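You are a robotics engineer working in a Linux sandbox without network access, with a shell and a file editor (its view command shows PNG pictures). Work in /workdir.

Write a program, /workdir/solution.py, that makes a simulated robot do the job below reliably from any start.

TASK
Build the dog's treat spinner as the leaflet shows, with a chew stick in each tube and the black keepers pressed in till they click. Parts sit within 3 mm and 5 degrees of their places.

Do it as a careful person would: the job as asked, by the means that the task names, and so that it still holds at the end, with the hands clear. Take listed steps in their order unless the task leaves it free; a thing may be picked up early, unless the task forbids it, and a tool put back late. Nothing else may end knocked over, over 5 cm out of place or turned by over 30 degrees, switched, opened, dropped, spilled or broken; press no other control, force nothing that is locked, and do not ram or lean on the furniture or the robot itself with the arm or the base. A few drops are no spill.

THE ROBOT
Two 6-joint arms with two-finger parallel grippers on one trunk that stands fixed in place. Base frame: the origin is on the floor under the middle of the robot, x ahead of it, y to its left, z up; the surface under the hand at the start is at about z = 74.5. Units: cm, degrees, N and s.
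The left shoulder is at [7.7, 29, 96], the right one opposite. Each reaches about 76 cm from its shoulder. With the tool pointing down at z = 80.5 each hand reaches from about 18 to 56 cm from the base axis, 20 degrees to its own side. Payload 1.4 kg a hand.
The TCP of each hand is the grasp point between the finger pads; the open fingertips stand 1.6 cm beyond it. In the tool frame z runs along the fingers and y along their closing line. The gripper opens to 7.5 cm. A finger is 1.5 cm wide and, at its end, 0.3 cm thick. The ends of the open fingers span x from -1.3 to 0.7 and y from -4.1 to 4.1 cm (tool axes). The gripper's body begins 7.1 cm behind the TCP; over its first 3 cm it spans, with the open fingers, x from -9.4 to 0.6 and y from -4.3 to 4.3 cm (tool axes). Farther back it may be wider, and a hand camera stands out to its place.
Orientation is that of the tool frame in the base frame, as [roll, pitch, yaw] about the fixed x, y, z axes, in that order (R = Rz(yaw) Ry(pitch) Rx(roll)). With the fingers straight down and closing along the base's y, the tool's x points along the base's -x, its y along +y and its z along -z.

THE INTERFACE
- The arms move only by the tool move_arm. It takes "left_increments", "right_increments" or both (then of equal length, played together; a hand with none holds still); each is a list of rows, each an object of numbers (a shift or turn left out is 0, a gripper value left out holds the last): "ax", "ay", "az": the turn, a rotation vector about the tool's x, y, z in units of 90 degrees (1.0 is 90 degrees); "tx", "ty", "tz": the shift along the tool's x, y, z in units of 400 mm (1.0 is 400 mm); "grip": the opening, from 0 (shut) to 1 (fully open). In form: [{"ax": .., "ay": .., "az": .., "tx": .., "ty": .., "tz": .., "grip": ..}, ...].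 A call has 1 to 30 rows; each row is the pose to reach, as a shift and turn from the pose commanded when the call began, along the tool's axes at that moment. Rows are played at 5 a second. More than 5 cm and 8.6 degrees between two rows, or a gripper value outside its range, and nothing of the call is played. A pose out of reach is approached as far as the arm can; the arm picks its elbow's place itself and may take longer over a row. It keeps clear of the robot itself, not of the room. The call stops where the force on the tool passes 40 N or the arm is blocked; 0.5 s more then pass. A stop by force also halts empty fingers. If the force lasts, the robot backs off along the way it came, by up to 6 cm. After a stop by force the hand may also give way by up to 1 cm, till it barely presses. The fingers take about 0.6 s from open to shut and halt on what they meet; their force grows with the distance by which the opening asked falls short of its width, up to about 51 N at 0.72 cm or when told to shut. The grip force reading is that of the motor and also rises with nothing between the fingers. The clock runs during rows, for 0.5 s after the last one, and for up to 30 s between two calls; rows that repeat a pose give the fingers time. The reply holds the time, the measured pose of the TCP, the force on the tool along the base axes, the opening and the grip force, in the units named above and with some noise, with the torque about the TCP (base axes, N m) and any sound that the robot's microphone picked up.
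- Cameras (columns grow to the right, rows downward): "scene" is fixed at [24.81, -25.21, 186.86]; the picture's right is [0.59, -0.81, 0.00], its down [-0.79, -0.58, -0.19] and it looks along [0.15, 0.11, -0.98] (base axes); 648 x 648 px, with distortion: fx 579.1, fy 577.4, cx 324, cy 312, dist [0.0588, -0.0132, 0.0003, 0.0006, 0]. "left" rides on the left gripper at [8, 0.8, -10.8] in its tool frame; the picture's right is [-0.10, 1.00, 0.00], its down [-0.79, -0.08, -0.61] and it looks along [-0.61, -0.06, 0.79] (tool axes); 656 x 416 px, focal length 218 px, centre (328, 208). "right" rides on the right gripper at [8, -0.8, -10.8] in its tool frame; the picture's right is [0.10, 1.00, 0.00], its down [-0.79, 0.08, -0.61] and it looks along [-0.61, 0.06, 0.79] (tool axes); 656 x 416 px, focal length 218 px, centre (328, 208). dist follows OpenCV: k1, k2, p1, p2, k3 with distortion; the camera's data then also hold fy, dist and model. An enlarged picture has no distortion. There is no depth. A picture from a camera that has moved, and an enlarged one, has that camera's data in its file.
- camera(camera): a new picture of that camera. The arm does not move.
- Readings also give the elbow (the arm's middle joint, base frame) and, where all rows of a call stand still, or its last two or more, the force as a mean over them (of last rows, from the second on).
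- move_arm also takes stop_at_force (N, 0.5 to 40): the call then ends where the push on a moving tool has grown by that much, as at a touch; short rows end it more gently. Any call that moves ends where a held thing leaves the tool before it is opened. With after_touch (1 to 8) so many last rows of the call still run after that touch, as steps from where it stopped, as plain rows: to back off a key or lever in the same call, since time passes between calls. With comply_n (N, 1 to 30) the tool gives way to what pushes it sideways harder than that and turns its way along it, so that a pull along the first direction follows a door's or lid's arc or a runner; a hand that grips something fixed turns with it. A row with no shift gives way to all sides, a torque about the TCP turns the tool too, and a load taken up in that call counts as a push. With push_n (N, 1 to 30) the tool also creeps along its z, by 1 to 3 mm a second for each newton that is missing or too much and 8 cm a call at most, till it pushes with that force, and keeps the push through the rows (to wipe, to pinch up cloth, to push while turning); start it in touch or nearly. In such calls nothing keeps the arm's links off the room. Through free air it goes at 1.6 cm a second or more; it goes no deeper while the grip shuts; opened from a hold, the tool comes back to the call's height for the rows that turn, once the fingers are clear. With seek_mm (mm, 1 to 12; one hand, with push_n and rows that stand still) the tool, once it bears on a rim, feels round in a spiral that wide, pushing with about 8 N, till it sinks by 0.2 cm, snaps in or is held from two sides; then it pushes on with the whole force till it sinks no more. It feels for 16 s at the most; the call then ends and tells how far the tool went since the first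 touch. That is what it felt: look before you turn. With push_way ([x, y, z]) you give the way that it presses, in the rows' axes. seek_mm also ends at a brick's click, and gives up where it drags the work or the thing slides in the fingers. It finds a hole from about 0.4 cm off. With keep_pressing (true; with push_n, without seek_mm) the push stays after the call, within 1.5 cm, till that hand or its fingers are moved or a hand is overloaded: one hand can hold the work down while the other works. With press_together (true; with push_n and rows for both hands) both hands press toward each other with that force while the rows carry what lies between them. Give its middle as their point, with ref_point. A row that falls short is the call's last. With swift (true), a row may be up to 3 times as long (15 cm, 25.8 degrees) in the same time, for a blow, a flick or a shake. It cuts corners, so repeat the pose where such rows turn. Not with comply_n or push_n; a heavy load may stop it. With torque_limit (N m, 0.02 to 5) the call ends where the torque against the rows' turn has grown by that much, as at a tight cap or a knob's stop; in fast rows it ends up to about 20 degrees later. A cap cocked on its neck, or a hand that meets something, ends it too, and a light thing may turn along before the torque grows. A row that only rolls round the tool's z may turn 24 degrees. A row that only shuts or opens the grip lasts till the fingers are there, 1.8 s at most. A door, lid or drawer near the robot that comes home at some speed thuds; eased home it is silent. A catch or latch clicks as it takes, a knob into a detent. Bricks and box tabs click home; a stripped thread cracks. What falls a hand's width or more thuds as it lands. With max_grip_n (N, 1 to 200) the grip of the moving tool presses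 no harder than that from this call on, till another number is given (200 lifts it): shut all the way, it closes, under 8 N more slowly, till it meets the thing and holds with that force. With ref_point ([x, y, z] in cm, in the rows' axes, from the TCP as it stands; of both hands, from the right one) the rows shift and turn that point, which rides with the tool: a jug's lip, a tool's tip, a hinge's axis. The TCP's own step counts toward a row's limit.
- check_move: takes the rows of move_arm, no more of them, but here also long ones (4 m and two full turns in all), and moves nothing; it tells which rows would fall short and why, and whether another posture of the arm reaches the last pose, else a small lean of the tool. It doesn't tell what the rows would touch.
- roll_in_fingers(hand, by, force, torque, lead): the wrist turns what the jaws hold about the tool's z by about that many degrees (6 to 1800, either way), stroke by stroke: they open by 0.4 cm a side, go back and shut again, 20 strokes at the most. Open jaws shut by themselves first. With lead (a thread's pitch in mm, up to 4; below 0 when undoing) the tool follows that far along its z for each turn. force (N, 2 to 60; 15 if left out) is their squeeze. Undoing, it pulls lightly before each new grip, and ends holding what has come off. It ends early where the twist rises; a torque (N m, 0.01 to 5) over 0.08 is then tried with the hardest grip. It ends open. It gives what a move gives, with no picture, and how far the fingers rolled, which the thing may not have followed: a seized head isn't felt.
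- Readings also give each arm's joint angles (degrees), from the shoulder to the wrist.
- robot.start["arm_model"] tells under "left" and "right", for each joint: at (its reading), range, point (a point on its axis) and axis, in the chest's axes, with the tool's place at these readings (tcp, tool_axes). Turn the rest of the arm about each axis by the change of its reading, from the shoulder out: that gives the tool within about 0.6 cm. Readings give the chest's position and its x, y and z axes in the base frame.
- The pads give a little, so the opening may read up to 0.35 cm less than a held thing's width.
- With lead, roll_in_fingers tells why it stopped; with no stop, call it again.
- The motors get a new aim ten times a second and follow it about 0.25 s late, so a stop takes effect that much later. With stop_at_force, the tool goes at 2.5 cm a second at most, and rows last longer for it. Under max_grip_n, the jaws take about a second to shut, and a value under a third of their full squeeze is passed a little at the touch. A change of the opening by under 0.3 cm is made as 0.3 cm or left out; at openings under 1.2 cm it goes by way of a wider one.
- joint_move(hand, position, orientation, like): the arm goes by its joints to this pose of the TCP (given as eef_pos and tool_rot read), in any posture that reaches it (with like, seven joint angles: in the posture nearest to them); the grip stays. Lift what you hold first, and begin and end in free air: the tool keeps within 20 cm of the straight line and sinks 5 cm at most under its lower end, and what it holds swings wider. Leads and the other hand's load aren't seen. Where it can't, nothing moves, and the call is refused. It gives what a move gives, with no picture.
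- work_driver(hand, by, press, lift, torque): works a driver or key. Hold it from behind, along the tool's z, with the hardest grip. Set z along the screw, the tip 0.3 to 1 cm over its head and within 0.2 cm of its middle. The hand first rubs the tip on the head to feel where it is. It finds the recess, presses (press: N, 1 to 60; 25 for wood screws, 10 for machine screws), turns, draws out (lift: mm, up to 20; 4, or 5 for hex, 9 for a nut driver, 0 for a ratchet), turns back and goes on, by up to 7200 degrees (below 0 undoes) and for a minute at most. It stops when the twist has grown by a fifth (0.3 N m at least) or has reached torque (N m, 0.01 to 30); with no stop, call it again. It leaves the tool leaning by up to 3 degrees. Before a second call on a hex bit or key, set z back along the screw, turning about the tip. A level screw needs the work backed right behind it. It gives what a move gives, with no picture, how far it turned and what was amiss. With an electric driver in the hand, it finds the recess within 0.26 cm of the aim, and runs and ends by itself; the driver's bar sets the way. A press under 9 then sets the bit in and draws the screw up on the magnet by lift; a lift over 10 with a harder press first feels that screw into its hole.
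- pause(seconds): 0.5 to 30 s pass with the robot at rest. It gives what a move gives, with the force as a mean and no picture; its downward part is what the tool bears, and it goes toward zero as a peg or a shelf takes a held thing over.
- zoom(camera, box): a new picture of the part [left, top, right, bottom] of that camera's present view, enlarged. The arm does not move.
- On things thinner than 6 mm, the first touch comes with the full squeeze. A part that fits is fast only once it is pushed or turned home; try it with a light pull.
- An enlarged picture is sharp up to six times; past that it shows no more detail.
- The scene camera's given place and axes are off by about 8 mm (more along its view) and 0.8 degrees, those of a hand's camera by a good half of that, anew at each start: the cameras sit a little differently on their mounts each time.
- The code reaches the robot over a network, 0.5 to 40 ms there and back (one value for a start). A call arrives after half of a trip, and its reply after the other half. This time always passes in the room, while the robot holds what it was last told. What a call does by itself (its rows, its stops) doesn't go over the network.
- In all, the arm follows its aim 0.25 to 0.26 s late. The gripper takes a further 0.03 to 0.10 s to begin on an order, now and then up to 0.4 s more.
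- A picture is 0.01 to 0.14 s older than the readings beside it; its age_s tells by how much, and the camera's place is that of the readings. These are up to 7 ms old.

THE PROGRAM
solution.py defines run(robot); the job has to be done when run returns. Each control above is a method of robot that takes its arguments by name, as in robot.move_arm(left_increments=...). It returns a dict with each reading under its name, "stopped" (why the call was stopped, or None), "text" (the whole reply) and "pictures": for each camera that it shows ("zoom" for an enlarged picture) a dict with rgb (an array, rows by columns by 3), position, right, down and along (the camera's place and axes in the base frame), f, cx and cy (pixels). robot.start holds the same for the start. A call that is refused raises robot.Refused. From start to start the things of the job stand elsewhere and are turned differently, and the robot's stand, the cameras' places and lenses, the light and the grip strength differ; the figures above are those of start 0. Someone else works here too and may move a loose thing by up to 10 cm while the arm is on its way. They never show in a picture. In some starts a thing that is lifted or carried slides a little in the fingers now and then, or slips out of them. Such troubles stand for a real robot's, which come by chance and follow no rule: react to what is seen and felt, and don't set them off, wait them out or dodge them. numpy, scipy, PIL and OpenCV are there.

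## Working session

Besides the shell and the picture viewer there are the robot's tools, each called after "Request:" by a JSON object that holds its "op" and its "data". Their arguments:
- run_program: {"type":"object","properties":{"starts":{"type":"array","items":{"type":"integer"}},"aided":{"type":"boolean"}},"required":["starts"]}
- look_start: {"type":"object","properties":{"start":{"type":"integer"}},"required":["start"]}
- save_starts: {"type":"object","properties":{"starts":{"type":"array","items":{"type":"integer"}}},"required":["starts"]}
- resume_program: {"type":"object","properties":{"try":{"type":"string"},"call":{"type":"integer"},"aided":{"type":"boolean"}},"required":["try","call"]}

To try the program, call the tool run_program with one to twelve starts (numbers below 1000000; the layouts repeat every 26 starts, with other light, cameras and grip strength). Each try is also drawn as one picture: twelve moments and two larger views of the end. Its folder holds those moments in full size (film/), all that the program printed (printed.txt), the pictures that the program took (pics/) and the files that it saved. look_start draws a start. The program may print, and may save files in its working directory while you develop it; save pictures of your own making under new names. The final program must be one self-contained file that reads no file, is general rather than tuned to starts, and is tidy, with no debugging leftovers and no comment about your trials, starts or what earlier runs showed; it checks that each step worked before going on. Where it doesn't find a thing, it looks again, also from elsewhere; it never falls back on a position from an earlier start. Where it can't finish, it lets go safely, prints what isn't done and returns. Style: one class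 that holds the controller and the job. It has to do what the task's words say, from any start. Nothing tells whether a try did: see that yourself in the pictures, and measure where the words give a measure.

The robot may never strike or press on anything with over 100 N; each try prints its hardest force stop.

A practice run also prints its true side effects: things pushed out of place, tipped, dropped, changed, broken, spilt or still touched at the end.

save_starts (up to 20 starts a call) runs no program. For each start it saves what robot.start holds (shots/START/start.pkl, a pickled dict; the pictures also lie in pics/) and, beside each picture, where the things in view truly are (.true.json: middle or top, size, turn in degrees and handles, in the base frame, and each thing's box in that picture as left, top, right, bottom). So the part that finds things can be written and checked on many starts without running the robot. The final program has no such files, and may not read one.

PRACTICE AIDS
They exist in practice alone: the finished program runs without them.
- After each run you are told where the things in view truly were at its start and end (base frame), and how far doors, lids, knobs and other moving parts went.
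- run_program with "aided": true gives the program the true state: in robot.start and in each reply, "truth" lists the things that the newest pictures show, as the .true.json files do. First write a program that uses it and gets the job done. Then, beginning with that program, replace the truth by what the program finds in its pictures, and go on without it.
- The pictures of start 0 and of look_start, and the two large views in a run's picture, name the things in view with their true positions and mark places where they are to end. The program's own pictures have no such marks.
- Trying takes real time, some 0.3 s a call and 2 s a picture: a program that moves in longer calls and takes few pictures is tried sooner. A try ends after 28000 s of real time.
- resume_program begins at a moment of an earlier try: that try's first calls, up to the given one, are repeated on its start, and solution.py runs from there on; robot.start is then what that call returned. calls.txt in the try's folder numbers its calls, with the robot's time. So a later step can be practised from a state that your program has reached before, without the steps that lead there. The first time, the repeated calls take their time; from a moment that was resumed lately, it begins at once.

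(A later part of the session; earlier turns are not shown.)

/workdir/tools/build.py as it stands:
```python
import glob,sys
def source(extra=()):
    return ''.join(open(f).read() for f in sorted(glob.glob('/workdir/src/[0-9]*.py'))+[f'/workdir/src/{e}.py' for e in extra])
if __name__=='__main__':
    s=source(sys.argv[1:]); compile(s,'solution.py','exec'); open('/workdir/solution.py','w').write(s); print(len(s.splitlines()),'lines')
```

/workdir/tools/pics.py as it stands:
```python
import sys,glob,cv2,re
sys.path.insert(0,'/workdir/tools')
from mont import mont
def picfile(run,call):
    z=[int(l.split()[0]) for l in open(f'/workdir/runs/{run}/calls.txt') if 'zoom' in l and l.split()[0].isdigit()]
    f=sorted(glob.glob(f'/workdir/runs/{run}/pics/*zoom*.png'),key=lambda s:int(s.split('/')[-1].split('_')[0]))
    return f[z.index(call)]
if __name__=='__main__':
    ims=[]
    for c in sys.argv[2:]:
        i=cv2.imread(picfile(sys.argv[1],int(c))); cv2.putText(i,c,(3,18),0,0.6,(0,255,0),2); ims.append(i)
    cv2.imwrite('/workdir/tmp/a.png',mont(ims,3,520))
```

```bash
cd /workdir && cat src/80_act.py
```

```text
    # ------------------------------------------------------------ handling parts

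    @staticmethod
    def around(part):
        return apply(part.T, box(*(np.abs(part.shape.corners).max(0) + 1.5)))

    def see_hold(self, arm, *focuses, enough=0.65):
        """Look at how the held part sits in the fingers, searching till it fits well enough. Returns whether it is made out."""
        part = arm.held
        view = self.look(arm, self.around(part), *focuses)
        T, hold, least = self.tool(arm), arm.hold, 0.4
        if part.kind == "stick" and abs(unit((view.T - part.T)[:3, 3]) @ part.T[:3, 2]) > 0.95:
            enough = 0  # Seen end on, its rough outline would fit almost any tilt.
        for shifts, turns, rng in [((0.15, 0.05, 0.15), (1, 3, 1), None)] + [((0.8, 0.1, 0.8), (3, 15, 3), self.rng)] * 3:
            part.T = T @ hold
            share = fit_pose(part, [view], self.things(), spread(shifts, turns, T[:3, :3]), 2 * shifts[0], rng)
            self.note("hold", np.array(view.fit), round(share, 2), difference(inverse(T) @ part.T, hold) * [1, 1, 1, 57, 57, 57])
            merit = share - 0.15 * min(np.dot(apart(part.T, T @ hold), (1, 3)), 1)
            if merit > least:
                arm.hold, least = inverse(T) @ part.T, merit + 0.01
            if share > (0.9 if rng else enough):
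                break
        part.T = T @ arm.hold
        return least > 0.4

    def roomy_opening(self, T, width, part):
        """How far the fingers may open around a part at the tool pose T."""
        obstacles = self.obstacles(part)
        for gap in (1.0, 0.7, 0.45):
            balls = hand_balls(round(float(width), 1), gap + 0.15)
            if clearance(apply(T[None], balls[:, :3]), balls[:, 3], obstacles).min() > 0:
                return width + 2 * gap
        return width + 2 * FINGER_GAP

    def pick(self, plan):
        """Grasp the plan's part and lift it, if it is still where it was and comes to sit well in the fingers."""
        arm, part, planned = plan.arm, plan.part, plan.part.T @ plan.grasp
        self.note('PLAN', part.kind, arm.name, round(plan.cost, 1), plan.width, part.T[:3, 3], 'z', planned[:3, 2], 'x', planned[:3, 0], apply(plan.grasp, [PAD_POINT]))
        above = shift(3.5 * unit(Z - planned[2, 1] * planned[:3, 1]))
        part.failed.append((arm, planned))
        self.travel(arm, self.joints_for(arm, above @ planned)[0], min(plan.width + 2, FULL_OPENING))
        if not self.track(part, [self.look(arm, self.around(part))]):
            return self.lose(part)
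        T = part.T @ plan.grasp
        if np.dot(apart(T, planned), (1, 5)) > 1.2:
            return
        self.slide(arm, above @ T, opening=self.roomy_opening(T, plan.width, part))
        self.slide(arm, T, stop_at_force=25)
        self.grip(arm, 0, max_grip_n=self.GRIP_FORCE[part.kind])
        if abs(arm.opening + 0.15 - plan.width) < 0.45:
            arm.held, arm.hold, arm.plan, arm.origin = part, inverse(plan.grasp), plan, T
            self.slide(arm, above @ T)
            if self.see_hold(arm):
                part.failed.pop()
                return
            self.slide(arm, T, in_touch=True)
        self.let_go(arm, part, plan.width)

    def let_go(self, arm, part, width=0.0):
        """Open the fingers, lift them off a part and see where it has come to rest."""
        arm.held = None
        self.grip(arm, self.roomy_opening(self.tool(arm), max(width, arm.opening + 0.1), part))
        self.rise(arm, 3.5)
        if not part.seat and not self.track(part, [self.look(arm, self.around(part))]):
            self.lose(part)

    def has_clicked(self, arm):
        """Whether the held part is a keeper that has snapped into its post, and so must not be pulled."""
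        return arm.held.kind == "keeper" and self.clicks > arm.plan.clicks and apart(arm.held.T, arm.plan.seat.T)[0] < 2

    def put_back(self, arm):
        arm.held.failed.append((arm, arm.origin))
        self.travel(arm, self.joints_for(arm, shift(3.5 * Z) @ arm.origin)[0])
        self.slide(arm, shift(0.2 * Z) @ arm.origin, 0.5, in_touch=True)
        self.let_go(arm, arm.held)

    def put(self, arm):
        """Bring the held part to the best of its plan's places, or else back, and let go there."""
        part, spot = arm.held, arm.plan.seat
        if not self.has_clicked(arm):
            spot, arm.hold = self.choose_place(arm)
            if spot is None:
                return self.put_back(arm)
            self.note("put", spot.seat, spot.T[:3, 3], spot.T[:3, 2], "tool z", (spot.T @ inverse(arm.hold))[:3, 2])
            spot.cost += 7
            if not self.insert(arm, spot):
                return self.rise(arm, max(0.5, spot.way[2] - (part.T - spot.T)[2, 3]))
        loose = spot.pressed and not (self.has_clicked(arm) or self.press(arm, arm.hold[:3, 3]))
        if loose:
            part.failed.append((arm, self.tool(arm)))
        elif spot.seat:
            part.seat, spot.part = spot, part
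        self.let_go(arm, part)
        if loose and not self.doubted:
            self.press_top(part, spot)

    def insert(self, arm, spot):
        """Lower the held part into a place, trying beside the aim if it lands on a rim. Returns whether it is in."""
        def tool_at(offset):
            return shift(offset) @ spot.T @ inverse(arm.hold)

        self.travel(arm, self.joints_for(arm, tool_at(spot.way))[0])
        self.see_hold(arm)
        if self.joints_for(arm, tool_at([spot.way * Z, spot.proud * Z]))[1].min() < -1:
            return False
        if spot.way[0]:
            self.slide(arm, tool_at(spot.way * Z))
        part, ready = arm.held, (max(spot.entry, spot.proud) + 0.5) * Z
        mouth = [mouth_of(spot, part.kind) + box(2.2, 1.5, 1.5)] * (spot.entry > 1)
        # The camera judges distance less well than direction, so most tries lie along its line of sight.
        along = unit((spot.T - self.camera(arm))[:3, 3] * (1, 1, 0))
        tries = ((0, 0), (-1, 0), (1, 0), (0, 0), (0, 1), (0, -1), (-1.8, 0), (1.8, 0), (-1, 1), (1, -1), (-1, -1), (1, 1))
        for k, (a, b) in enumerate(tries):
            aside = 0.2 * (a * along + b * np.cross(Z, along)) * (1, not spot.pressed, 0)
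            self.slide(arm, tool_at(aside + ready), 0.5)
            self.see_hold(arm, *mouth, enough=0.65 if k < 2 else 0.95)
            self.slide(arm, tool_at(aside + ready - 0.2 * Z))
            if self.sink(arm, spot, lambda offset: tool_at(aside + offset)):
                if not spot.entry:
                    return True
                self.see_hold(arm, *mouth, enough=0 if part.kind == "stick" else 0.65)
                if spot.seat and part.kind in ("keeper", "stick"):
                    self.centre(arm, spot)
                self.note("in", difference(part.T, shift(spot.proud * Z) @ spot.T) * [1, 1, 1, 57, 57, 57])
                if within(part.T, shift(spot.proud * Z) @ spot.T, SNUG[part.kind]):
                    return True
            if self.has_clicked(arm) or not spot.entry or arm.misses > 3:
                break
            self.rise(arm, spot.entry + 1.2 - (part.T - spot.T)[2, 3])
        return self.has_clicked(arm)

    def sink(self, arm, spot, tool_at):
        """Go down step by step, wiggling where something resists. Returns whether the part got all the way down."""
        foot = apply(arm.hold, [FOOT[arm.held.kind] * Z * bool(spot.entry)])[0]
        wiggle = rot(2, np.arange(12) * 60 * DEG) @ X * np.r_[[0.25] * 11, 0][:, None]

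        def reach(offsets, newtons):
            self.bear(arm, tool_at(offsets), foot, -newtons * Z)
            self.note("sink", np.reshape(offsets, (-1, 3))[-1, 2].round(2), newtons, apply(self.tool(arm) - tool_at(0 * Z), [foot])[0], arm.force)
            return apply(self.tool(arm) - tool_at(0 * Z), [foot])[0, 2]

        first, last = max(spot.entry - 0.45, spot.proud), spot.proud - 0.15 * (not spot.proud)
        for aim in np.linspace(first, last, min(int((first - last) / 0.45) + 2, 7) if spot.entry else 1):
            height = reach(aim * Z, 0)
            wanted, before = max(aim, spot.proud + 0.1) + 0.33, np.inf
            while wanted < height < before - 0.15:
                reach(wiggle + height * Z, 4)
                before, height = height, reach(aim * Z, 0)
            if height > wanted:
                break
        if height > aim + 0.15:
            self.unsettle(0.1)
            reach((height - 0.05) * Z, 0)
        return height < spot.proud + SNUG[arm.held.kind][2]

    def centre(self, arm, seat):
        """Nudge the held part to the middle of its seat: a keeper along its slot, a stick both ways in its tube."""
        axes, point, step = seat.T[:3, :2], FOOT["stick"] * Z, 0.4
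        if seat.pressed:
            axes, point, step = seat.T[:3, 1:2], 0 * Z, 0.15
        for _ in range(4):
            miss = apply(arm.held.T - seat.T, [point])[0] @ axes
            self.note("centre", miss)
            if np.abs(miss).max() < 0.06 or self.has_clicked(arm):
                break
            self.slide(arm, shift(-axes @ miss.clip(-step, step)) @ self.aim(arm), in_touch=True)
            self.see_hold(arm, enough=0.65 * seat.pressed)

    def press(self, arm, point):
        """Bear down ever harder at a point of the tool's frame, as long as it stays put. Returns whether there is a click."""
        start, clicks, moved = self.tool(arm), self.clicks, -0.2 * Z
        for newtons in (0, *range(2, self.press_limit + 1, 3)):
            if self.clicks > clicks or np.linalg.norm(arm.force) > 33 or np.linalg.norm(moved) > 0.6 + 0.06 * newtons:
                break
            self.bear(arm, shift(moved * Z) @ start, point, -newtons * Z)
            moved = apply(self.tool(arm) - start, [point])[0]
            self.note("press", newtons, moved, arm.force, self.clicks)
        self.bear(arm, shift(-0.15 * Z) @ start, point, 0 * Z)
        self.press_limit = max(newtons + 3, 20) if self.clicks > clicks else min(self.press_limit + 2, 38)
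        self.unsettle(0.1)
        return self.clicks > clicks

    def press_top(self, part, seat):
        """Press a keeper that sits loose in its post home with the shut fingertips."""
        def tool_at(height):
            return pose(R, seat.T[:3, 3] + (KEEPER_TOP + height) * Z - R @ tip)

        choice = within(part.T, seat.T, (0.6, 0.25, 0.5, 6, 6, 6)) and self.plan_top_press(seat)
        if not choice:
            return
        arm, R, tip = choice
        self.note("TOP", arm.name, R[:, 2], R[:, 0])
        self.travel(arm, self.joints_for(arm, tool_at(2.2))[0], 0)
        for height in (0.8, 0.15):
            self.look(arm, self.around(part))
            self.slide(arm, tool_at(height), 0.5, in_touch=height < 0.5)
        if self.press(arm, tip):
            part.seat, seat.part = seat, part
        self.rise(arm, 2)

    def push(self, part):
        """Push a part that no grasp can reach to a better place, with the shut fingertips."""
        choice = self.plan_push(part)
        if choice is None:
            return
        arm, T, way, after = choice
        self.note("DRAG", part.kind, arm.name, part.T[:3, 3], way, T[:3, 2], apply(T, [FINGERTIP]))
        self.travel(arm, self.joints_for(arm, shift(3 * Z) @ T)[0], 0)
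        self.slide(arm, T, 0.5, stop_at_force=15)
        self.slide(arm, shift(way) @ T, 0.5, stop_at_force=15)
        self.slide(arm, shift(way - 0.4 * unit(way)) @ T)
        self.rise(arm, 3)
        part.T, part.failed = after, []
```

```bash
cd /workdir && cat src/30_vision.py src/35_spot.py
```

```text
# ---------------------------------------------------------------- pictures

EDGE_BINS = 12


def camera_pose(picture):
    R = Rotation.from_matrix(np.array([picture["right"], picture["down"], picture["along"]]).T)
    return pose(R.as_matrix(), picture["position"])


def make_tile(picture, view):
    """Edges of one enlarged picture: as a list to search, and as distance maps for each direction."""
    rgb = cv2.GaussianBlur(picture["rgb"].astype(np.float32), (0, 0), 0.9)
    tile = Record(view=view, f=picture["f"], centre=np.array([picture["cx"], picture["cy"]]) - 0.5, rgb=rgb,
                  free=np.ones(rgb.shape[:2], np.uint8), maps=None)
    for piece in view.blinds:
        piece = piece[piece[:, 2] > 1]
        if len(piece) > 2:
            outline = cv2.convexHull(np.int32(piece[:, :2] / piece[:, 2:] * tile.f + tile.centre))
            cv2.fillConvexPoly(tile.free, outline, 0)
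            cv2.polylines(tile.free, [outline], True, 0, int(3 + tile.f * 0.02))
    tile.free[[0, 1, -2, -1]] = tile.free[:, [0, 1, -2, -1]] = 0
    tone = cv2.transform(np.sqrt(rgb + 4), np.float32([[0.33, 0.34, 0.33], [0.7, 0, -0.7], [-0.4, 0.8, -0.4]]))
    gx, gy = cv2.Scharr(tone, -1, 1, 0, scale=1 / 32), cv2.Scharr(tone, -1, 0, 1, scale=1 / 32)
    xx, yy, xy = (cv2.transform(g, np.ones((1, 3), np.float32)) for g in (gx * gx, gy * gy, gx * gy))
    power, angle = cv2.cartToPolar(xx - yy, 2 * xy)
    power, angle = np.sqrt(power), angle / 2
    dx, dy = cv2.polarToCart(power * 1000, angle)
    floor = max(60, 2500 * np.median(power[::4, ::4]))
    v, u = np.nonzero(cv2.Canny(np.int16(dx), np.int16(dy), floor, 1.7 * floor, L2gradient=True) & tile.free)
    tile.pixels, tile.angles = np.c_[u, v], angle[v, u]
    step = np.c_[np.cos(tile.angles), np.sin(tile.angles)]
    step = np.rint(step / np.abs(step).max(1, keepdims=True, initial=1e-6)).astype(int)
    before, here, after = (power[v + k * step[:, 1], u + k * step[:, 0]] for k in (-1, 0, 1))
    peak = np.clip((after - before) / np.maximum(4 * here - 2 * (after + before), 1e-6), -0.5, 0.5)
    tile.edges = tile.pixels + peak[:, None] * step
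    tile.tree = cKDTree(np.vstack([edge_keys(tile.edges, tile.angles), np.full(4, 1e5)]))
    return tile


def make_view(T, picture, blinds=()):
    """What a camera sees from the pose T, past the blinds (convex pieces in its own frame)."""
    view = Record(T=T, blinds=blinds)
    view.tiles = [make_tile(picture, view)]
    return view


def edge_keys(uv, angle):
    return np.c_[uv, 5 * np.cos(2 * angle), 5 * np.sin(2 * angle)]


def distance_maps(tile):
    """For each direction, the distance in pixels to the nearest edge that runs about that way."""
    if tile.maps is None:
        tile.maps = np.empty((EDGE_BINS,) + tile.free.shape, np.float16)
        for k in range(EDGE_BINS):
            u, v = tile.pixels[np.cos(2 * (tile.angles - k * np.pi / EDGE_BINS)) > np.cos(32 * DEG)].T
            blank = np.ones(tile.free.shape, np.uint8)
            blank[v, u] = 0
            tile.maps[k] = cv2.distanceTransform(blank, cv2.DIST_L2, 3)
    return tile.maps


def project(tile, points, ways=None):
    """Pixels of points given in the camera's frame and, with ways, the angles of their edges' normals."""
    xy = points[..., :2] / np.maximum(points[..., 2:], 0.01)
    uv = xy * tile.f + tile.centre
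    if ways is None:
        return uv
    along = ways[..., :2] - xy * ways[..., 2:]
    return uv, np.arctan2(along[..., 0], -along[..., 1])


def pixel_index(tile, uv):
    rows, columns = tile.free.shape
    return (np.clip(uv[..., 1] + 0.5, 0, rows - 1).astype(np.int32),
            np.clip(uv[..., 0] + 0.5, 0, columns - 1).astype(np.int32))


def hidden(points, eye, things):
    """Which points are out of the eye's sight behind any of the things."""
    blocked = np.zeros(len(points), bool)
    for thing in things:
        back = inverse(thing.T)
        local = apply(back, points)
        rays = apply(back, [eye]) - local
        reach = np.linalg.norm(rays, axis=1)
        rays /= reach[:, None]
        for solid in thing.shape.solids:
            offset = solid.centre - local
            ahead = np.maximum((offset * rays).sum(1), 0)
            k = np.flatnonzero(~blocked & ((offset ** 2).sum(1) - ahead ** 2 < solid.radius ** 2))
            if len(k):
                slope = rays[k] @ solid.planes[:, :3].T + 1e-12
                cut = -(local[k] @ solid.planes[:, :3].T + solid.planes[:, 3] + 0.02) / slope
                enter = np.where(slope < 0, cut, 0).max(1).clip(0)
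                blocked[k] = enter < np.minimum(np.where(slope > 0, cut, np.inf).min(1), reach[k])
    return blocked


def visible_edges(thing, eye):
    """Points and directions of a thing's edges that face the eye, and which of them form its outline."""
    shape = thing.shape
    sight = unit(apply(inverse(thing.T), [eye]) - shape.points)
    a, b = ((face * sight).sum(1) for face in shape.faces)
    keep = (a * b < 0) | (shape.crease & (np.minimum(a, b) > 0.1))
    return apply(thing.T, shape.points[keep]), shape.ways[keep] @ thing.T[:3, :3].T, (a * b < 0)[keep]


def sightings(thing, views, screens):
    """For each tile, the edge points of a thing that it should show past the screening things."""
    found, screens = [], [thing] + [other for other in screens if other is not thing]
    for view in views:
        points, ways, outline = visible_edges(thing, view.T[:3, 3])
        local = apply(inverse(view.T), points)
        shown = np.array([tile.free[pixel_index(tile, project(tile, local))] > 0 for tile in view.tiles])
        k = np.flatnonzero(shown.any(0))
        shown[:, k[hidden(points[k], view.T[:3, 3], screens)]] = False
        shown[0] &= ~shown[1:].any(0)
        found += [Record(tile=tile, points=points[s], ways=ways[s], outline=outline[s], blur=thing.shape.blur)
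                  for tile, s in zip(view.tiles, shown) if s.sum() > 5]
    return found


def edge_match(seen, motions, slack, most=60):
    """For each motion, how near the moved edge points come to edges; slack (cm) is what counts as near."""
    total, count = np.zeros(len(motions)), 0
    for s in seen:
        stride = len(s.points) // most + 1
        M = (inverse(s.tile.view.T) @ motions).astype(np.float32)
        local = apply(M, np.float32(s.points[::stride]))
        uv, angle = project(s.tile, local, np.float32(s.ways[::stride]) @ np.swapaxes(M[:, :3, :3], 1, 2))
        index = pixel_index(s.tile, uv)
        away = distance_maps(s.tile)[(np.rint(angle * (EDGE_BINS / np.pi)).astype(int) % EDGE_BINS,) + index]
        near = np.maximum(1 - away / (2 + slack * s.tile.f / np.maximum(local[..., 2], 1)), 0)
        total = total + np.where(s.tile.free[index], near, 0.3).mean(1) * len(s.points)
        count += len(s.points)
    return total / max(count, 1)


def search_motion(seen, pivot, cov, slack, rng, tries=400, rounds=6, most=60):
    """The motion within cov that best lays the points on edges, by a narrowing random search."""
    mean, scatter, stiffness = np.zeros(6), cov, np.linalg.inv(cov)
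    for width in np.geomspace(slack, slack / 4, rounds):
        v = np.vstack([mean, rng.multivariate_normal(mean, scatter, tries, method="cholesky")])
        merit = edge_match(seen, twist(v, pivot), width, most) - 0.003 * ((v @ stiffness) * v).sum(1)
        best = v[np.argsort(-merit)[:tries // 16]]
        mean = best[0]
        scatter = 0.5 * (best - mean).T @ (best - mean) / len(best) + 0.08 * scatter
    return mean


def level_motions(seen, pivot, reach, turn):
    """The best few motions over level ground, within reach (cm) and turn (degrees), that lay the points on edges."""
    steps = np.arange(-reach, reach + 1, 1.5)
    grid = np.array(list(itertools.product(steps, steps, [0], [0], [0], np.linspace(-turn, turn, 17) * DEG)))
    merit = np.concatenate([edge_match(seen, twist(some, pivot), 1.2, 150) for some in np.array_split(grid, 8)])
    for _ in range(6):
        v = grid[np.argmax(merit)]
        merit[np.linalg.norm((grid - v) * (1, 1, 0, 0, 0, 30), axis=1) < 4] = 0
        yield v


def nearest_edges(tile, uv, angle, limit):
    """How many pixels, along its normal, each edge point lies from a like edge (at most limit)."""
    k = tile.tree.query(edge_keys(uv, angle), distance_upper_bound=limit.max() + 2)[1].clip(max=len(tile.edges))
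    offset = tile.tree.data[k, :2] - uv
    return np.clip(offset[:, 0] * np.cos(angle) + offset[:, 1] * np.sin(angle), -limit, limit)


def refine_motion(seen, pivot, cov, v, slack):
    """Least-squares fit of the motion v. Returns it and its covariance."""
    stiffness = np.linalg.inv(cov)
    for width in (slack, slack, slack / 2, slack / 2, slack / 4, slack / 8, 0, 0):
        normal, pull, motion = stiffness.copy(), -stiffness @ v, twist(v, pivot)
        for s in seen:
            tile, R = s.tile, s.tile.view.T[:3, :3]
            points = apply(motion, s.points)
            local = (points - tile.view.T[:3, 3]) @ R
            uv, angle = project(tile, local, s.ways @ motion[:3, :3].T @ R)
            scale = tile.f / np.maximum(local[:, 2], 5)
            limit = 1.5 + (width + s.blur) * scale
            miss = nearest_edges(tile, uv, angle, limit)
            across = np.c_[np.cos(angle), np.sin(angle)]
            slope = np.c_[across, -(across * (uv - tile.centre)).sum(1) / tile.f] @ R.T * scale[:, None]
            J = np.c_[slope, np.cross(points - pivot - v[:3], slope)]
            weight = (1 - (miss / limit) ** 2) ** 2 / (1.2 ** 2 + (3 * s.blur * scale) ** 2)
            normal += (J.T * weight) @ J
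            pull += J.T @ (weight * miss)
        v = v + np.linalg.solve(normal, pull)
    return v, np.linalg.inv(normal)


def edge_share(seen):
    """The share of edge points that lie on edges, beyond what clutter explains. Creases may well not show."""
    found, wanted = 0.0, 8.0
    for s in seen:
        local = apply(inverse(s.tile.view.T), s.points)
        uv, angle = project(s.tile, local, s.ways @ s.tile.view.T[:3, :3])
        limit = 1.1 + s.blur * s.tile.f / np.maximum(local[:, 2], 5)
        aside = np.c_[np.cos(angle), np.sin(angle)] * (2 + 2 * limit[:, None])
        before, hit, after = (np.abs(nearest_edges(s.tile, uv + k * aside, angle, limit)) < limit for k in (-1, 0, 1))
        chance = 0.35 * (before.sum() + after.sum())
        found += hit.sum() - chance
        wanted += np.where(hit | s.outline, 1, 0.35).sum() - chance
    return max(found, 0) / max(wanted, 8)


def fit_pose(thing, views, screens, cov, slack, rng=None, tries=300):
    """Move a thing, within cov, to where the views show it (with rng: by a search). Returns its edge share there."""
    start, pivot, v = thing.T, thing.T[:3, 3], np.zeros(6)
    for searching in [True] * bool(rng) + [False, False]:
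        seen, back = sightings(thing, views, screens), inverse(twist(v, pivot))
        for s in seen:
            s.points, s.ways = apply(back, s.points), s.ways @ back[:3, :3].T
        if searching:
            v = search_motion(seen, pivot, cov, slack, rng, tries)
        else:
            v = refine_motion(seen, pivot, cov, v, slack)[0]
        thing.T, slack = twist(v, pivot) @ start, slack / 2
    return edge_share(sightings(thing, views, screens))


# ---------------------------------------------------------------- spotting parts

# Ranges of warmth, greenness and brightness: logarithms of colours, taken against the board's mat.
COLOURS = {"wood": ((0.42, 0.04, -0.9), (1.2, 0.24, 2)), "black": ((0.1, -0.06, -4), (0.75, 0.08, 0.15)),
           "brown": ((1.1, -0.14, -2), (2.3, 0.11, 0.1)), "red": ((0.5, -2, -2), (3, -0.16, 2)),
           "yellow": ((0.8, 0.3, -2), (4, 2, 2)), "blue": ((-3, -0.3, -2), (-0.3, 0.3, 2))}
KIT = {"post": ["wood"] * 4, "tube": ["red", "yellow", "blue"], "keeper": ["black"] * 4, "stick": ["brown"] * 3}
CELL = np.array([0.4, 0.4, 0.8])


def has_colour(rgb, mat, colour):
    tone = np.log((rgb + 8) / (mat + 8)) @ np.array([[1, 0, -1], [-0.5, 1, -0.5], [1 / 3] * 3]).T
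    return ((tone > COLOURS[colour][0]) & (tone < COLOURS[colour][1])).all(-1)


def colours_at(points, view, screens):
    """The colours of those points that the view's wide picture shows."""
    tile = view.tiles[0]
    index = pixel_index(tile, project(tile, apply(inverse(view.T), points)))
    return tile.rgb[index][(tile.free[index] > 0) & ~hidden(points, view.T[:3, 3], screens)]


def colour_share(part, views, screens):
    """How much of a part shows its colour."""
    points, others = apply(part.T, part.shape.core), [thing for thing in screens if thing is not part]
    hits = np.concatenate([has_colour(colours_at(points, view, others), view.mat, part.colour) for view in views])
    return hits.sum() / max(len(hits), 1)


def nearest_views(views, T):
    return sorted(views, key=lambda view: np.linalg.norm(view.T[:3, 3] - T[:3, 3]))[:4]


def resting_turns(kind):
    """Orientations in which a loose part may be found."""
    def spun(step, end, *tilts):
        return [rot(2, yaw * DEG) @ rot(1, b * DEG) @ rot(0, a * DEG) for a, b in tilts for yaw in np.arange(0, end, step)]

    upright = spun(15, 180, (0, 0), (180, 0))
    if kind == "post":
        return upright + spun(7.5, 360, (66, 0), (78, 0), (90, 0), (102, 0), (114, 0), (0, 90))
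    if kind == "keeper":
        return upright + spun(15, 360, (65, 0), (90, 0), (115, 0), (90, 25), (90, -25), (0, 30), (0, 90))
    lying = spun(7.5, 360, (0, 78), (0, 90), (0, 102))
    return upright + lying if kind == "tube" else upright[:1] + lying


def look_alikes(kind):
    """Turns of a part that leave its bulk where it is."""
    if kind == "post":
        return [twist(np.r_[0, 0, z, 0, np.pi, 0], np.zeros(3)) for z in (0, 1.6)] + [shift(1.6 * Z), shift(-1.6 * Z), *pose(rot(2, np.array([-50, -25, 25, 50]) * DEG))]
    if kind == "keeper":
        return [twist(np.r_[0, 0, 0, a * DEG, 0, 0], 0.5 * Z) for a in range(45, 360, 45)]
    spins = [pose(rot(2, a * DEG) @ rot(1, b * DEG)) for a in range(0, 180, 20) for b in (0, 180)]
    return spins[1:] if kind == "tube" else []


def evidence(views, low, high, colours, known):
    """A grid of cells over a region, holding what the views show there: level edges by direction, then colours."""
    cells = np.float32(np.stack(np.meshgrid(*map(np.arange, low, high, CELL), indexing="ij"), -1))
    points = cells.reshape(-1, 3)
    ways = rot(2, np.arange(EDGE_BINS) * np.pi / EDGE_BINS) @ X
    total, count = np.zeros((len(points), EDGE_BINS + len(colours)), np.float32), np.full(len(points), 0.3, np.float32)
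    for view in views:
        local = apply(np.float32(inverse(view.T)), points)
        steep = np.flatnonzero(local @ view.T[2, :3] < -0.75 * np.linalg.norm(local, axis=1))
        for tile in view.tiles:
            v, u = pixel_index(tile, project(tile, local[steep]))
            shown = tile.free[v, u] > 0
            if not shown.any():
                continue
            k, weight = steep[shown], 0.3 if tile is view.tiles[0] else 1.0
            rows, columns = np.mgrid[1:tile.free.shape[0]:2, 1:tile.free.shape[1]:2][..., None]
            rays = np.stack(np.broadcast_arrays(columns - tile.centre[0], rows - tile.centre[1], tile.f), -1)
            angle = project(tile, np.float32(rays), np.float32(ways @ view.T[:3, :3]))[1]
            away = distance_maps(tile)[np.rint(angle * (EDGE_BINS / np.pi)).astype(int) % EDGE_BINS, rows, columns]
            near = np.maximum(1 - away * np.median(local[k, 2]) / (0.6 * tile.f), 0)
            layers = np.dstack([near] + [has_colour(tile.rgb[1::2, 1::2], view.mat, colour) for colour in colours])
            total[k] += np.float32(weight * layers)[v[shown] // 2, u[shown] // 2]
            count[k] += weight
    total /= count[:, None]
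    for thing in known:
        for block in thing.shape.blocks:
            solid = convex(apply(thing.T, block))
            k = np.flatnonzero(((points > solid.corners.min(0)) & (points < solid.corners.max(0))).all(1))
            total[k[outside(solid, points[k]) < -0.15], EDGE_BINS:] = -1
    return np.ascontiguousarray(np.int16(200 * total).reshape(cells.shape[:3] + (-1,)).transpose(3, 2, 0, 1))


def likely_poses(kind, edges, colour, low):
    """Poses at which a part's outline from above and its colour match the evidence, the best first."""
    turns, rim = resting_turns(kind), 17
    _, levels, nx, ny = edges.shape
    best, choice = np.zeros((2, nx - 2 * rim, ny - 2 * rim)), np.zeros((2, nx - 2 * rim, ny - 2 * rim, 2), int)
    for n, R in enumerate(turns):
        part = Record(shape=SHAPES[kind], T=pose(R))
        points, ways, _ = visible_edges(part, 100 * Z)
        keep = (np.abs(ways[:, 2]) < 0.7) & ~hidden(points, 100 * Z, [part])
        keep &= points[:, 2] > points[:, 2].max() - 6.5
        bins = np.rint(np.arctan2(ways[keep, 1], ways[keep, 0]) * EDGE_BINS / np.pi).astype(int) % EDGE_BINS
        core, heights = apply(part.T, part.shape.core), apply(part.T, part.shape.corners)[:, 2] / CELL[2]
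        samples = [(edges[bins[k]], points[keep][k]) for k in np.linspace(0, len(bins) - 1, 42).astype(int)]
        samples += [(colour, core[k]) for k in np.linspace(0, len(core) - 1, 18).astype(int)]
        first = int(np.ceil(-heights.min()))
        last = min(first + 9, levels - int(np.ceil(heights.max())))
        score = np.zeros((last - first,) + best.shape[1:], np.int16)
        for layer, point in samples:
            i, j, k = np.rint(point / CELL).astype(int)
            score += layer[first + k:last + k, rim + i:nx - rim + i, rim + j:ny - rim + j]
        top, upright = score.max(0) / (200 * len(samples)), int(abs(R[2, 2]) > 0.8)
        better = top > best[upright]
        best[upright, better] = top[better]
        choice[upright, better] = np.c_[np.full(better.sum(), n), first + score[:, better].argmax(0)]
    while best.max() > 0.3:
        at = upright, i, j = np.unravel_index(best.argmax(), best.shape)
        n, k = choice[at]
        yield best[at], pose(turns[n], low + CELL * (i + rim, j + rim, k))
        best[upright, max(i - 4, 0):i + 5, max(j - 4, 0):j + 5] = 0


def overlap(part, others):
    """How deep (cm, from -1 on) a part's core lies in the table or in other things."""
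    core = apply(part.T, part.shape.core)
    depth = TABLE_TOP - core[:, 2].min()
    for other in others:
        local = apply(inverse(other.T), core)
        for hollow in other.shape.hollows:
            local = local[outside(hollow, local) > 0.1]
        depth = max([depth] + [-outside(solid, local).min(initial=1) for solid in other.shape.solids])
    return depth
```

```bash
cd /workdir && cat src/10_geom.py src/90_job.py src/dev.py tools/core.py
```

```text
"""Builds the dog's treat spinner: posts, tubes, keepers and chew sticks, in the leaflet's order.

Things are found and followed by fitting edge models to the camera pictures. Each hand camera is
located against the work board, which shows where the soft arm truly is. A planner chooses grasps
and regrasps that are in reach and clear, and each step is checked by eye before the next begins.
Lengths are in cm and angles in radians; poses are 4 x 4 matrices, in the board's frame unless noted.
"""
import collections
import functools
import itertools
from types import SimpleNamespace as Record

import cv2
import numpy as np
from scipy.spatial import ConvexHull, cKDTree
from scipy.spatial.transform import Rotation

DEG = np.pi / 180
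X, Y, Z = np.eye(3)


# ---------------------------------------------------------------- poses

def rot(axis, angle):
    """Rotation matrices about a coordinate axis (0, 1 or 2)."""
    angle = np.asarray(angle, float)
    i, j = (axis + 1) % 3, (axis + 2) % 3
    R = np.zeros(angle.shape + (3, 3))
    R[..., axis, axis] = 1
    R[..., i, i] = R[..., j, j] = np.cos(angle)
    R[..., j, i] = np.sin(angle)
    R[..., i, j] = -np.sin(angle)
    return R


def pose(R, p=(0, 0, 0)):
    T = np.zeros(np.broadcast_shapes(np.shape(R)[:-2], np.shape(p)[:-1]) + (4, 4))
    T[..., :3, :3], T[..., :3, 3], T[..., 3, 3] = R, p, 1
    return T


def shift(p):
    return pose(np.eye(3), p)


def inverse(T):
    R = np.swapaxes(T[..., :3, :3], -1, -2)
    return pose(R, -(R @ T[..., :3, 3:])[..., 0])


def apply(T, points):
    """Points (n x 3) carried by one pose or by a stack of poses."""
    return np.asarray(points) @ np.swapaxes(T[..., :3, :3], -1, -2) + T[..., None, :3, 3]


def twist(v, pivot):
    """The motion that turns by the rotation vector v[3:] about pivot and shifts by v[:3]."""
    R = Rotation.from_rotvec(v[..., 3:]).as_matrix()
    return pose(R, pivot - R @ pivot + v[..., :3])


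def difference(A, B):
    """Shift and rotation vector, along the base axes, that take pose B to pose A."""
    turn = Rotation.from_matrix(A[:3, :3] @ B[:3, :3].T).as_rotvec()
    return np.r_[A[:3, 3] - B[:3, 3], turn]


def within(A, B, limits):
    """Whether two poses agree within limits (cm, degrees) along and about the axes of B."""
    miss = difference(inverse(B) @ A, np.eye(4)) / (1, 1, 1, DEG, DEG, DEG)
    return bool((np.abs(miss) < limits).all())


def apart(A, B):
    """Distance and angle between two poses."""
    v = difference(A, B)
    return np.linalg.norm(v[:3]), np.linalg.norm(v[3:])


def spread(shifts, turns, R=np.eye(3)):
    """Covariance of a pose, from its deviations (cm, degrees) along and about the axes of R."""
    root = np.kron(np.eye(2), R) * np.r_[np.ones(3) * shifts, np.ones(3) * turns * DEG]
    return root @ root.T


def unit(v):
    return v / np.maximum(np.linalg.norm(v, axis=-1, keepdims=True), 1e-9)



    # ------------------------------------------------------------ the job

    def inspect(self, part):
        """Look at a built part, if need be from several sides. One that is off is done anew, unless more is built on it."""
        seat = part.seat
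        for offset in ((-15, 0, 17), (-8, 8, 22), (-8, -8, 22)):
            view = self.look_from(seat.T[:3, 3], offset, 7)
            part.done = self.track(part, [view]) and within(part.T, seat.T, IN_PLACE[part.kind])
            self.note("INSPECT", part.kind, part.done, np.array(view.fit), difference(part.T, seat.T) * [1, 1, 1, 57, 57, 57])
            if part.done:
                break
        part.checked, part.T = True, seat.T
        upon = {"post": "tube", "tube": "keeper", "keeper": "keeper"}.get(part.kind)
        if not (part.done or any(other.part and abs((other.on_base - seat.on_base)[1, 3]) < 4 for other in self.seats.get(upon, ()))):
            self.lose(part)
        elif part.kind == "stick":
            self.balance(self.moving, part)

    def balance(self, arm, stick):
        """Watch the tube around a stick swing. If it swings far, the stick stands off centre: take it to set it in anew."""
        seat, angles = stick.seat, []
        hanger = min(self.seats["tube"], key=lambda other: apart(other.T, seat.T)[0])
        swing = 6 * DEG * np.r_[-FOOT["tube"] * hanger.T[:3, 0], hanger.T[:3, 1]]
        for _ in range(4):
            view = self.look(arm, self.around(stick))
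            tube = Record(shape=SHAPES["tube"], T=hanger.T)
            share = fit_pose(tube, [view], self.things(hanger.part), spread(0.07, 0.5) + np.outer(swing, swing), 0.4, self.rng)
            self.note("swing", round(share, 2), difference(tube.T, hanger.T) * [1, 1, 1, 57, 57, 57])
            if share > 0.55:
                angles.append(difference(tube.T, hanger.T)[3:] @ hanger.T[:3, 1] / DEG)
        widest = np.abs(angles).max(initial=0)
        stick.done = widest < 5
        if widest > SWING_LIMIT and seat.resets < 2:
            seat.resets += 1
            seat.on_base = shift(-0.04 * np.mean(angles) * X) @ seat.on_base
            stick.seat, stick.checked, seat.part = None, False, None
            if self.track(stick, [view]) and (plan := self.plan(stick, seat)):
                self.pick(plan)

    def free_seats(self, kind):
        """The seats of a kind that are still empty, with their colours, in order towards the side where such parts lie."""
        order = 1 if kind in ("tube", "stick") else -1
        return [(seat, colour) for seat, colour in zip(self.seats[kind], KIT[kind]) if not seat.part][::order]

    def make_room(self, part, seat):
        """Set aside what keeps a part from being grasped or built in, or else push the part clear."""
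        for other in self.in_the_way(part, shift(-3 * Z) @ seat.T, 3) + self.in_the_way(part, part.T, 2):
            plan = self.plan(other, seat, np.array([part.T[:3, 3], seat.T[:3, 3]]))
            if plan:
                return self.pick(plan)
        part = (self.in_the_way(part, seat.T, 0.2) + [part])[0]
        self.doubted.append(part.T[:3, 3])
        self.push(part)

    def fetch(self, kind):
        """Pick up the part of a kind that is easiest to build in next."""
        pairs = []
        for seat, colour in self.free_seats(kind):
            loose = [part for part in self.parts if (part.kind, part.colour) == (kind, colour) and not part.seat]
            for part in loose:
                if not seat.pressed and any(within(T, seat.T, IN_PLACE[kind]) for T in part.T @ like_turns(kind)):
                    part.seat, seat.part = seat, part
                    return None
            plans = [plan for part in loose if (plan := self.plan(part, seat))]
            if plans:
                return self.pick(min(plans, key=lambda plan: plan.cost))
            pairs += [(part, seat) for part in loose]
        self.stalls += 1
        part, seat = pairs[self.stalls // 3 % len(pairs)]
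        if self.stalls % 3 == 1:
            self.doubted += [part.T[:3, 3]] + [other.T[:3, 3] for other in self.in_the_way(part, seat.T, 0.2)]
        else:
            self.make_room(part, seat)

    def step(self):
        """Do the next thing that the job needs. Returns False once nothing more can be done."""
        holder = next((arm for arm in self.arms if arm.held), None)
        unchecked = next((part for part in self.parts if part.seat and not part.checked), None)
        kind = next((kind for kind in KIT if self.free_seats(kind)), None)
        at_hand = any(part.kind == kind and not part.seat for part in self.parts)
        astray = any(arm.misses > 3 for arm in self.arms)
        if not (astray or self.missing()):
            self.surveys = 0
        if holder:
            self.put(holder)
        elif astray and self.surveys == len(self.SURVEY_LINES):
            return False
        elif astray:
            self.survey()
        elif self.doubted:
            self.search_around(self.doubted.pop())
        elif unchecked:
            self.inspect(unchecked)
        elif self.missing() and self.surveys < (2 if at_hand else len(self.SURVEY_LINES)):
            self.survey()
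        elif at_hand and self.stalls < 30:
            self.fetch(kind)
        else:
            return False
        return True

    def recover(self):
        """After a stop, see whether the hand still holds its part, and get it out of touch."""
        arm = self.moving
        self.read(self.robot.pause(seconds=1))
        self.unsettle(0.3)
        if arm.held and self.has_clicked(arm):
            self.slide(arm, shift(0.2 * Z) @ self.tool(arm), in_touch=True)
            return
        if arm.held and arm.opening < EMPTY_OPENING:
            self.lose(arm.held)
            arm.held = None
        elif not arm.held and arm.opening > EMPTY_OPENING:
            self.grip(arm, arm.opening + 0.6)
        self.rise(arm, 3)

    def work(self, step, most):
        """Repeat a step till it has nothing left to do, going on after stops."""
        stopped = False
        for _ in range(most):
            try:
                if stopped:
                    stopped = False
                    self.recover()
                if not step():
                    return
            except (InterruptedError, np.linalg.LinAlgError, self.robot.Refused) as trouble:
                print("Stopped:", trouble)
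                stopped = True

    def clear_hands(self):
        """Put down what a hand still holds and take both out of the way. Returns whether more is left to do."""
        for arm in self.arms:
            if arm.held and self.has_clicked(arm):
                self.put(arm)
            elif arm.held:
                self.put_back(arm)
        for arm in self.arms:
            self.rest(arm)
        return False

    def build(self):
        """Do the whole job, look at the sticks and their tubes once more, and clear the hands."""
        self.work(self.step, 300)
        for part in self.parts:
            part.checked &= part.kind != "stick"
        self.work(self.step, 40)
        self.work(self.clear_hands, 5)
        undone = [f"{kind} {k + 1}" for kind in KIT for k, seat in enumerate(self.seats[kind])
                  if not (seat.part and seat.part.done)]
        print("Not in place, counting from the left: " + ", ".join(undone) if undone else "The spinner is built.")


def run(robot):
    SpinnerBuilder(robot).build()
import pickle, time, traceback, builtins
np.set_printoptions(precision=2, suppress=True, linewidth=200, legacy='1.25')
OUT = open('log.txt', 'w', buffering=1); VIEWS = open('views.pkl', 'wb')
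def print(*w): builtins.print('PRINT', *w, file=OUT)
_mt = make_tile
def make_tile(picture, view):
    t = _mt(picture, view); t.picture = picture; return t
class Spy:
    def __init__(s, robot, b=None): s.r = robot; s.start = robot.start; s.Refused = robot.Refused; s.n = 0; s.truth = None
    def __getattr__(s, name):
        def f(**k):
            s.n += 1
            if s.n == 1400: raise SystemExit
            r = getattr(s.r, name)(**k)
            if name == 'zoom': r['pictures']['zoom']['call'] = s.n
            if 'truth' in r and r['truth']: s.truth = r['truth']
            return r
        return f
class Dev(SpinnerBuilder):
    def note(self, *w): builtins.print(self.robot.n, *w, file=OUT)
    def extra(self):
        r = self.reply; return [l for l in r['text'].splitlines() if not l.startswith(('left', 'right', 'time', 'chest', 'stops so'))]
    def drive(self, arm, joints, opening=None, in_touch=False, **o):
        super().drive(arm, joints, opening, in_touch, **o)
        if len(joints): self.note('  drive', arm.name[0], len(joints), 't%.0f' % self.reply['time'], self.tool(arm)[:3, 3], 'err', difference(arm.reading, arm_frames(arm.name, np.array(joints[-1]))[-1]) * [1, 1, 1, 57, 57, 57], 'F', arm.force)
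    def send(self, arm, rows, **o):
        try: super().send(arm, rows, **o)
        finally:
            if self.extra(): self.note('EXTRA', *self.extra())
    def recover(self):
        self.troubles = getattr(self, 'troubles', 0) + 1
        if self.troubles > 12: raise SystemExit
        super().recover()
    def grip(self, arm, opening, **o):
        super().grip(arm, opening, **o); self.note('  grip', opening, arm.opening, self.reply[arm.name + '_grasp_force'], 'F', arm.force)
    def look(self, arm, *f):
        before = self.state.copy(), self.cov.copy()
        v = super().look(arm, *f)
        pickle.dump(dict(n=self.robot.n, arm=arm.name, q=arm.q, opening=arm.opening, before=before, state=self.state, T=v.T, blinds=v.blinds, mat=v.mat, fit=v.fit, truth=self.robot.truth,
                         pics=[{k: x for k, x in t.picture.items() if k != 'rgb'} for t in v.tiles], hold=arm.hold if arm.held else None,
                         parts=[(p.kind, p.colour, p.T, p.seat.on_base if p.seat else None, p is arm.held) for p in self.parts]), VIEWS); VIEWS.flush()
        return v
def run(robot):
    b = Dev(Spy(robot))
    try: b.build()
    except BaseException: b.note('CRASH', traceback.format_exc())
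    try: b.note('TRUTH', [(t['name'][-5:], t['centre'], t.get('tilt')) for t in robot.camera(camera='scene').get('truth', [])])
    except Exception: pass
    import resource; b.note('END cpu', time.process_time(), 'rss', resource.getrusage(resource.RUSAGE_SELF).ru_maxrss // 1024)
import os
os.environ['OPENBLAS_NUM_THREADS']='1'
import glob,sys
sys.path.insert(0,'/workdir/tools')
from u import *
import build
open('/workdir/tmp/sol.py','w').write(build.source()); sys.path.insert(0,'/workdir/tmp')
from sol import *
def draw(tile,seen,motion=np.eye(4),edges=True,col=(255,0,255),im=None):
    if im is None:
        im=(255*(tile.rgb/255).clip(0,1)**0.75).astype(np.uint8).copy(); im[tile.free==0]//=2
        if edges: im[tile.pixels[:,1],tile.pixels[:,0]]=(0,255,255)
    for s in seen:
        if s.tile is tile:
            for q in project(tile,apply(inverse(tile.view.T)@motion,s.points)): cv2.circle(im,tuple(int(v*16) for v in q.clip(-999,9999)),20,col,-1,cv2.LINE_AA,4)
    return im
def tool(h,r): return pose(Rotation.from_euler('xyz',r[h+'_tool_rot'],degrees=True).as_matrix(),r[h+'_eef_pos'])

KIND={'forked post':'post','axle keeper':'keeper','treat tube':'tube','chew stick':'stick'}
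class Fake:
    def __init__(s,n): s.start=start(n%26)
def load_survey(run):
    n=int(run.split('start')[1]); st,cov,V=pickle.load(open(f'/workdir/runs/{run}/survey.pkl','rb'))
    b=SpinnerBuilder(Fake(n)); b.state=st if len(st)==43 else np.insert(st,4,[0,0,0]); views=[]
    for T,bl,pics in V:
        v=make_view(T,pics[0],bl); v.tiles+=[make_tile(p,v) for p in pics[1:]]; v.mat=np.median(colours_at(MAT_POINTS,v,b.things()),0); views.append(v)
    return b,views,n%26
def truth(n):
    c=np.r_[centre(n),75.3]
    return [(KIND[t['name']],np.array(t['centre'])-c,t['tilt']) for t in things(n) if t['name'] in KIND]
def crops(b,p,views=None,size=220,zoomonly=False):
    out=[]
    for s in sightings(p,views or p.views,b.things()):
        if zoomonly and s.tile is s.tile.view.tiles[0]: continue
        uv=project(s.tile,apply(inverse(s.tile.view.T),s.points)); c=(uv.min(0)+uv.max(0))/2; r=np.ptp(uv,axis=0).max()*.7+4; k=size/2/r
        M=np.array([[k,0,size/2-k*c[0]],[0,k,size/2-k*c[1]]]); im=cv2.warpAffine(draw(s.tile,[],edges=False),M,(size,size))
        for q in (s.tile.edges@M[:,:2].T+M[:,2]).round().astype(int):
            if 0<=q.min() and q.max()<size: im[q[1],q[0]]=(0,255,255)
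        for q in uv@M[:,:2].T+M[:,2]: cv2.circle(im,tuple(int(v*16) for v in q),14,(255,0,255),-1,cv2.LINE_AA,4)
        out.append(im)
    return out

import pics as _pics, functools
@functools.lru_cache(None)
def _files(run):
    z=[int(l.split()[0]) for l in open(f'/workdir/runs/{run}/calls.txt') if 'zoom' in l and l.split()[0].isdigit()]
    f=sorted(glob.glob(f'/workdir/runs/{run}/pics/*zoom*.png'),key=lambda s:int(s.split('/')[-1].split('_')[0]))
    return dict(zip(z,f))
def records(run):
    out={}
    with open(f'/workdir/runs/{run}/views.pkl','rb') as f:
        while True:
            try: r=pickle.load(f); out[r['n']]=r
            except Exception: return out
def world(run,r):
    b=SpinnerBuilder(Fake(int(run.split('start')[1]))); b.state=r['state'].copy(); b.cov=r['before'][1].copy(); b.base.T=b.base_pose(b.state)
    for seat in itertools.chain(*b.seats.values()): seat.T=b.base.T@seat.on_base
    arm=b.arms[r['arm']=='right']; arm.q=r['q']; arm.opening=r['opening']; b.other(arm).q=REST[b.other(arm).name]
    for kind,colour,T,seat,held in r['parts']:
        p=Record(kind=kind,colour=colour,shape=SHAPES[kind],T=T,seat=None,done=False,failed=[],checked=True); b.parts.append(p)
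        if seat is not None:
            p.seat=min(b.seats[kind],key=lambda s:abs(s.on_base[1,3]-seat[1,3])); p.seat.part=p; p.done=True; p.on_base=inverse(b.base.T)@T
        if held: arm.held,arm.hold=p,r['hold']
    return b,arm
def getview(run,r):
    P=[dict(p,rgb=cv2.imread(_files(run)[p['call']])[:,:,::-1].copy()) for p in r['pics']]
    v=make_view(r['T'],P[0],r['blinds']); v.tiles+=[make_tile(p,v) for p in P[1:]]; v.mat=r['mat']; v.fit=r['fit']; return v
def overlay(b,v,things=None,edges=False):
    seen=[s for t in things or b.things() for s in sightings(t,[v],b.things())]
    return [draw(t,seen,edges=edges) for t in v.tiles]
def true_poses(run,R):
    """per record: true centres of parts in the frame of the estimated base, via the true base"""
    base=np.r_[centre(int(run.split('start')[1])%26),75.3]; out={}
    for n,r in R.items():
        for t in r['truth'] or []:
            if t['name']=='spinner base': base=np.r_[t['centre'][:2],75.3]
        out[n]=[(KIND[t['name']],np.array(t['centre'])-base+np.r_[r['state'][4:6],0],t) for t in r['truth'] or [] if t['name'] in KIND]
    return out
```

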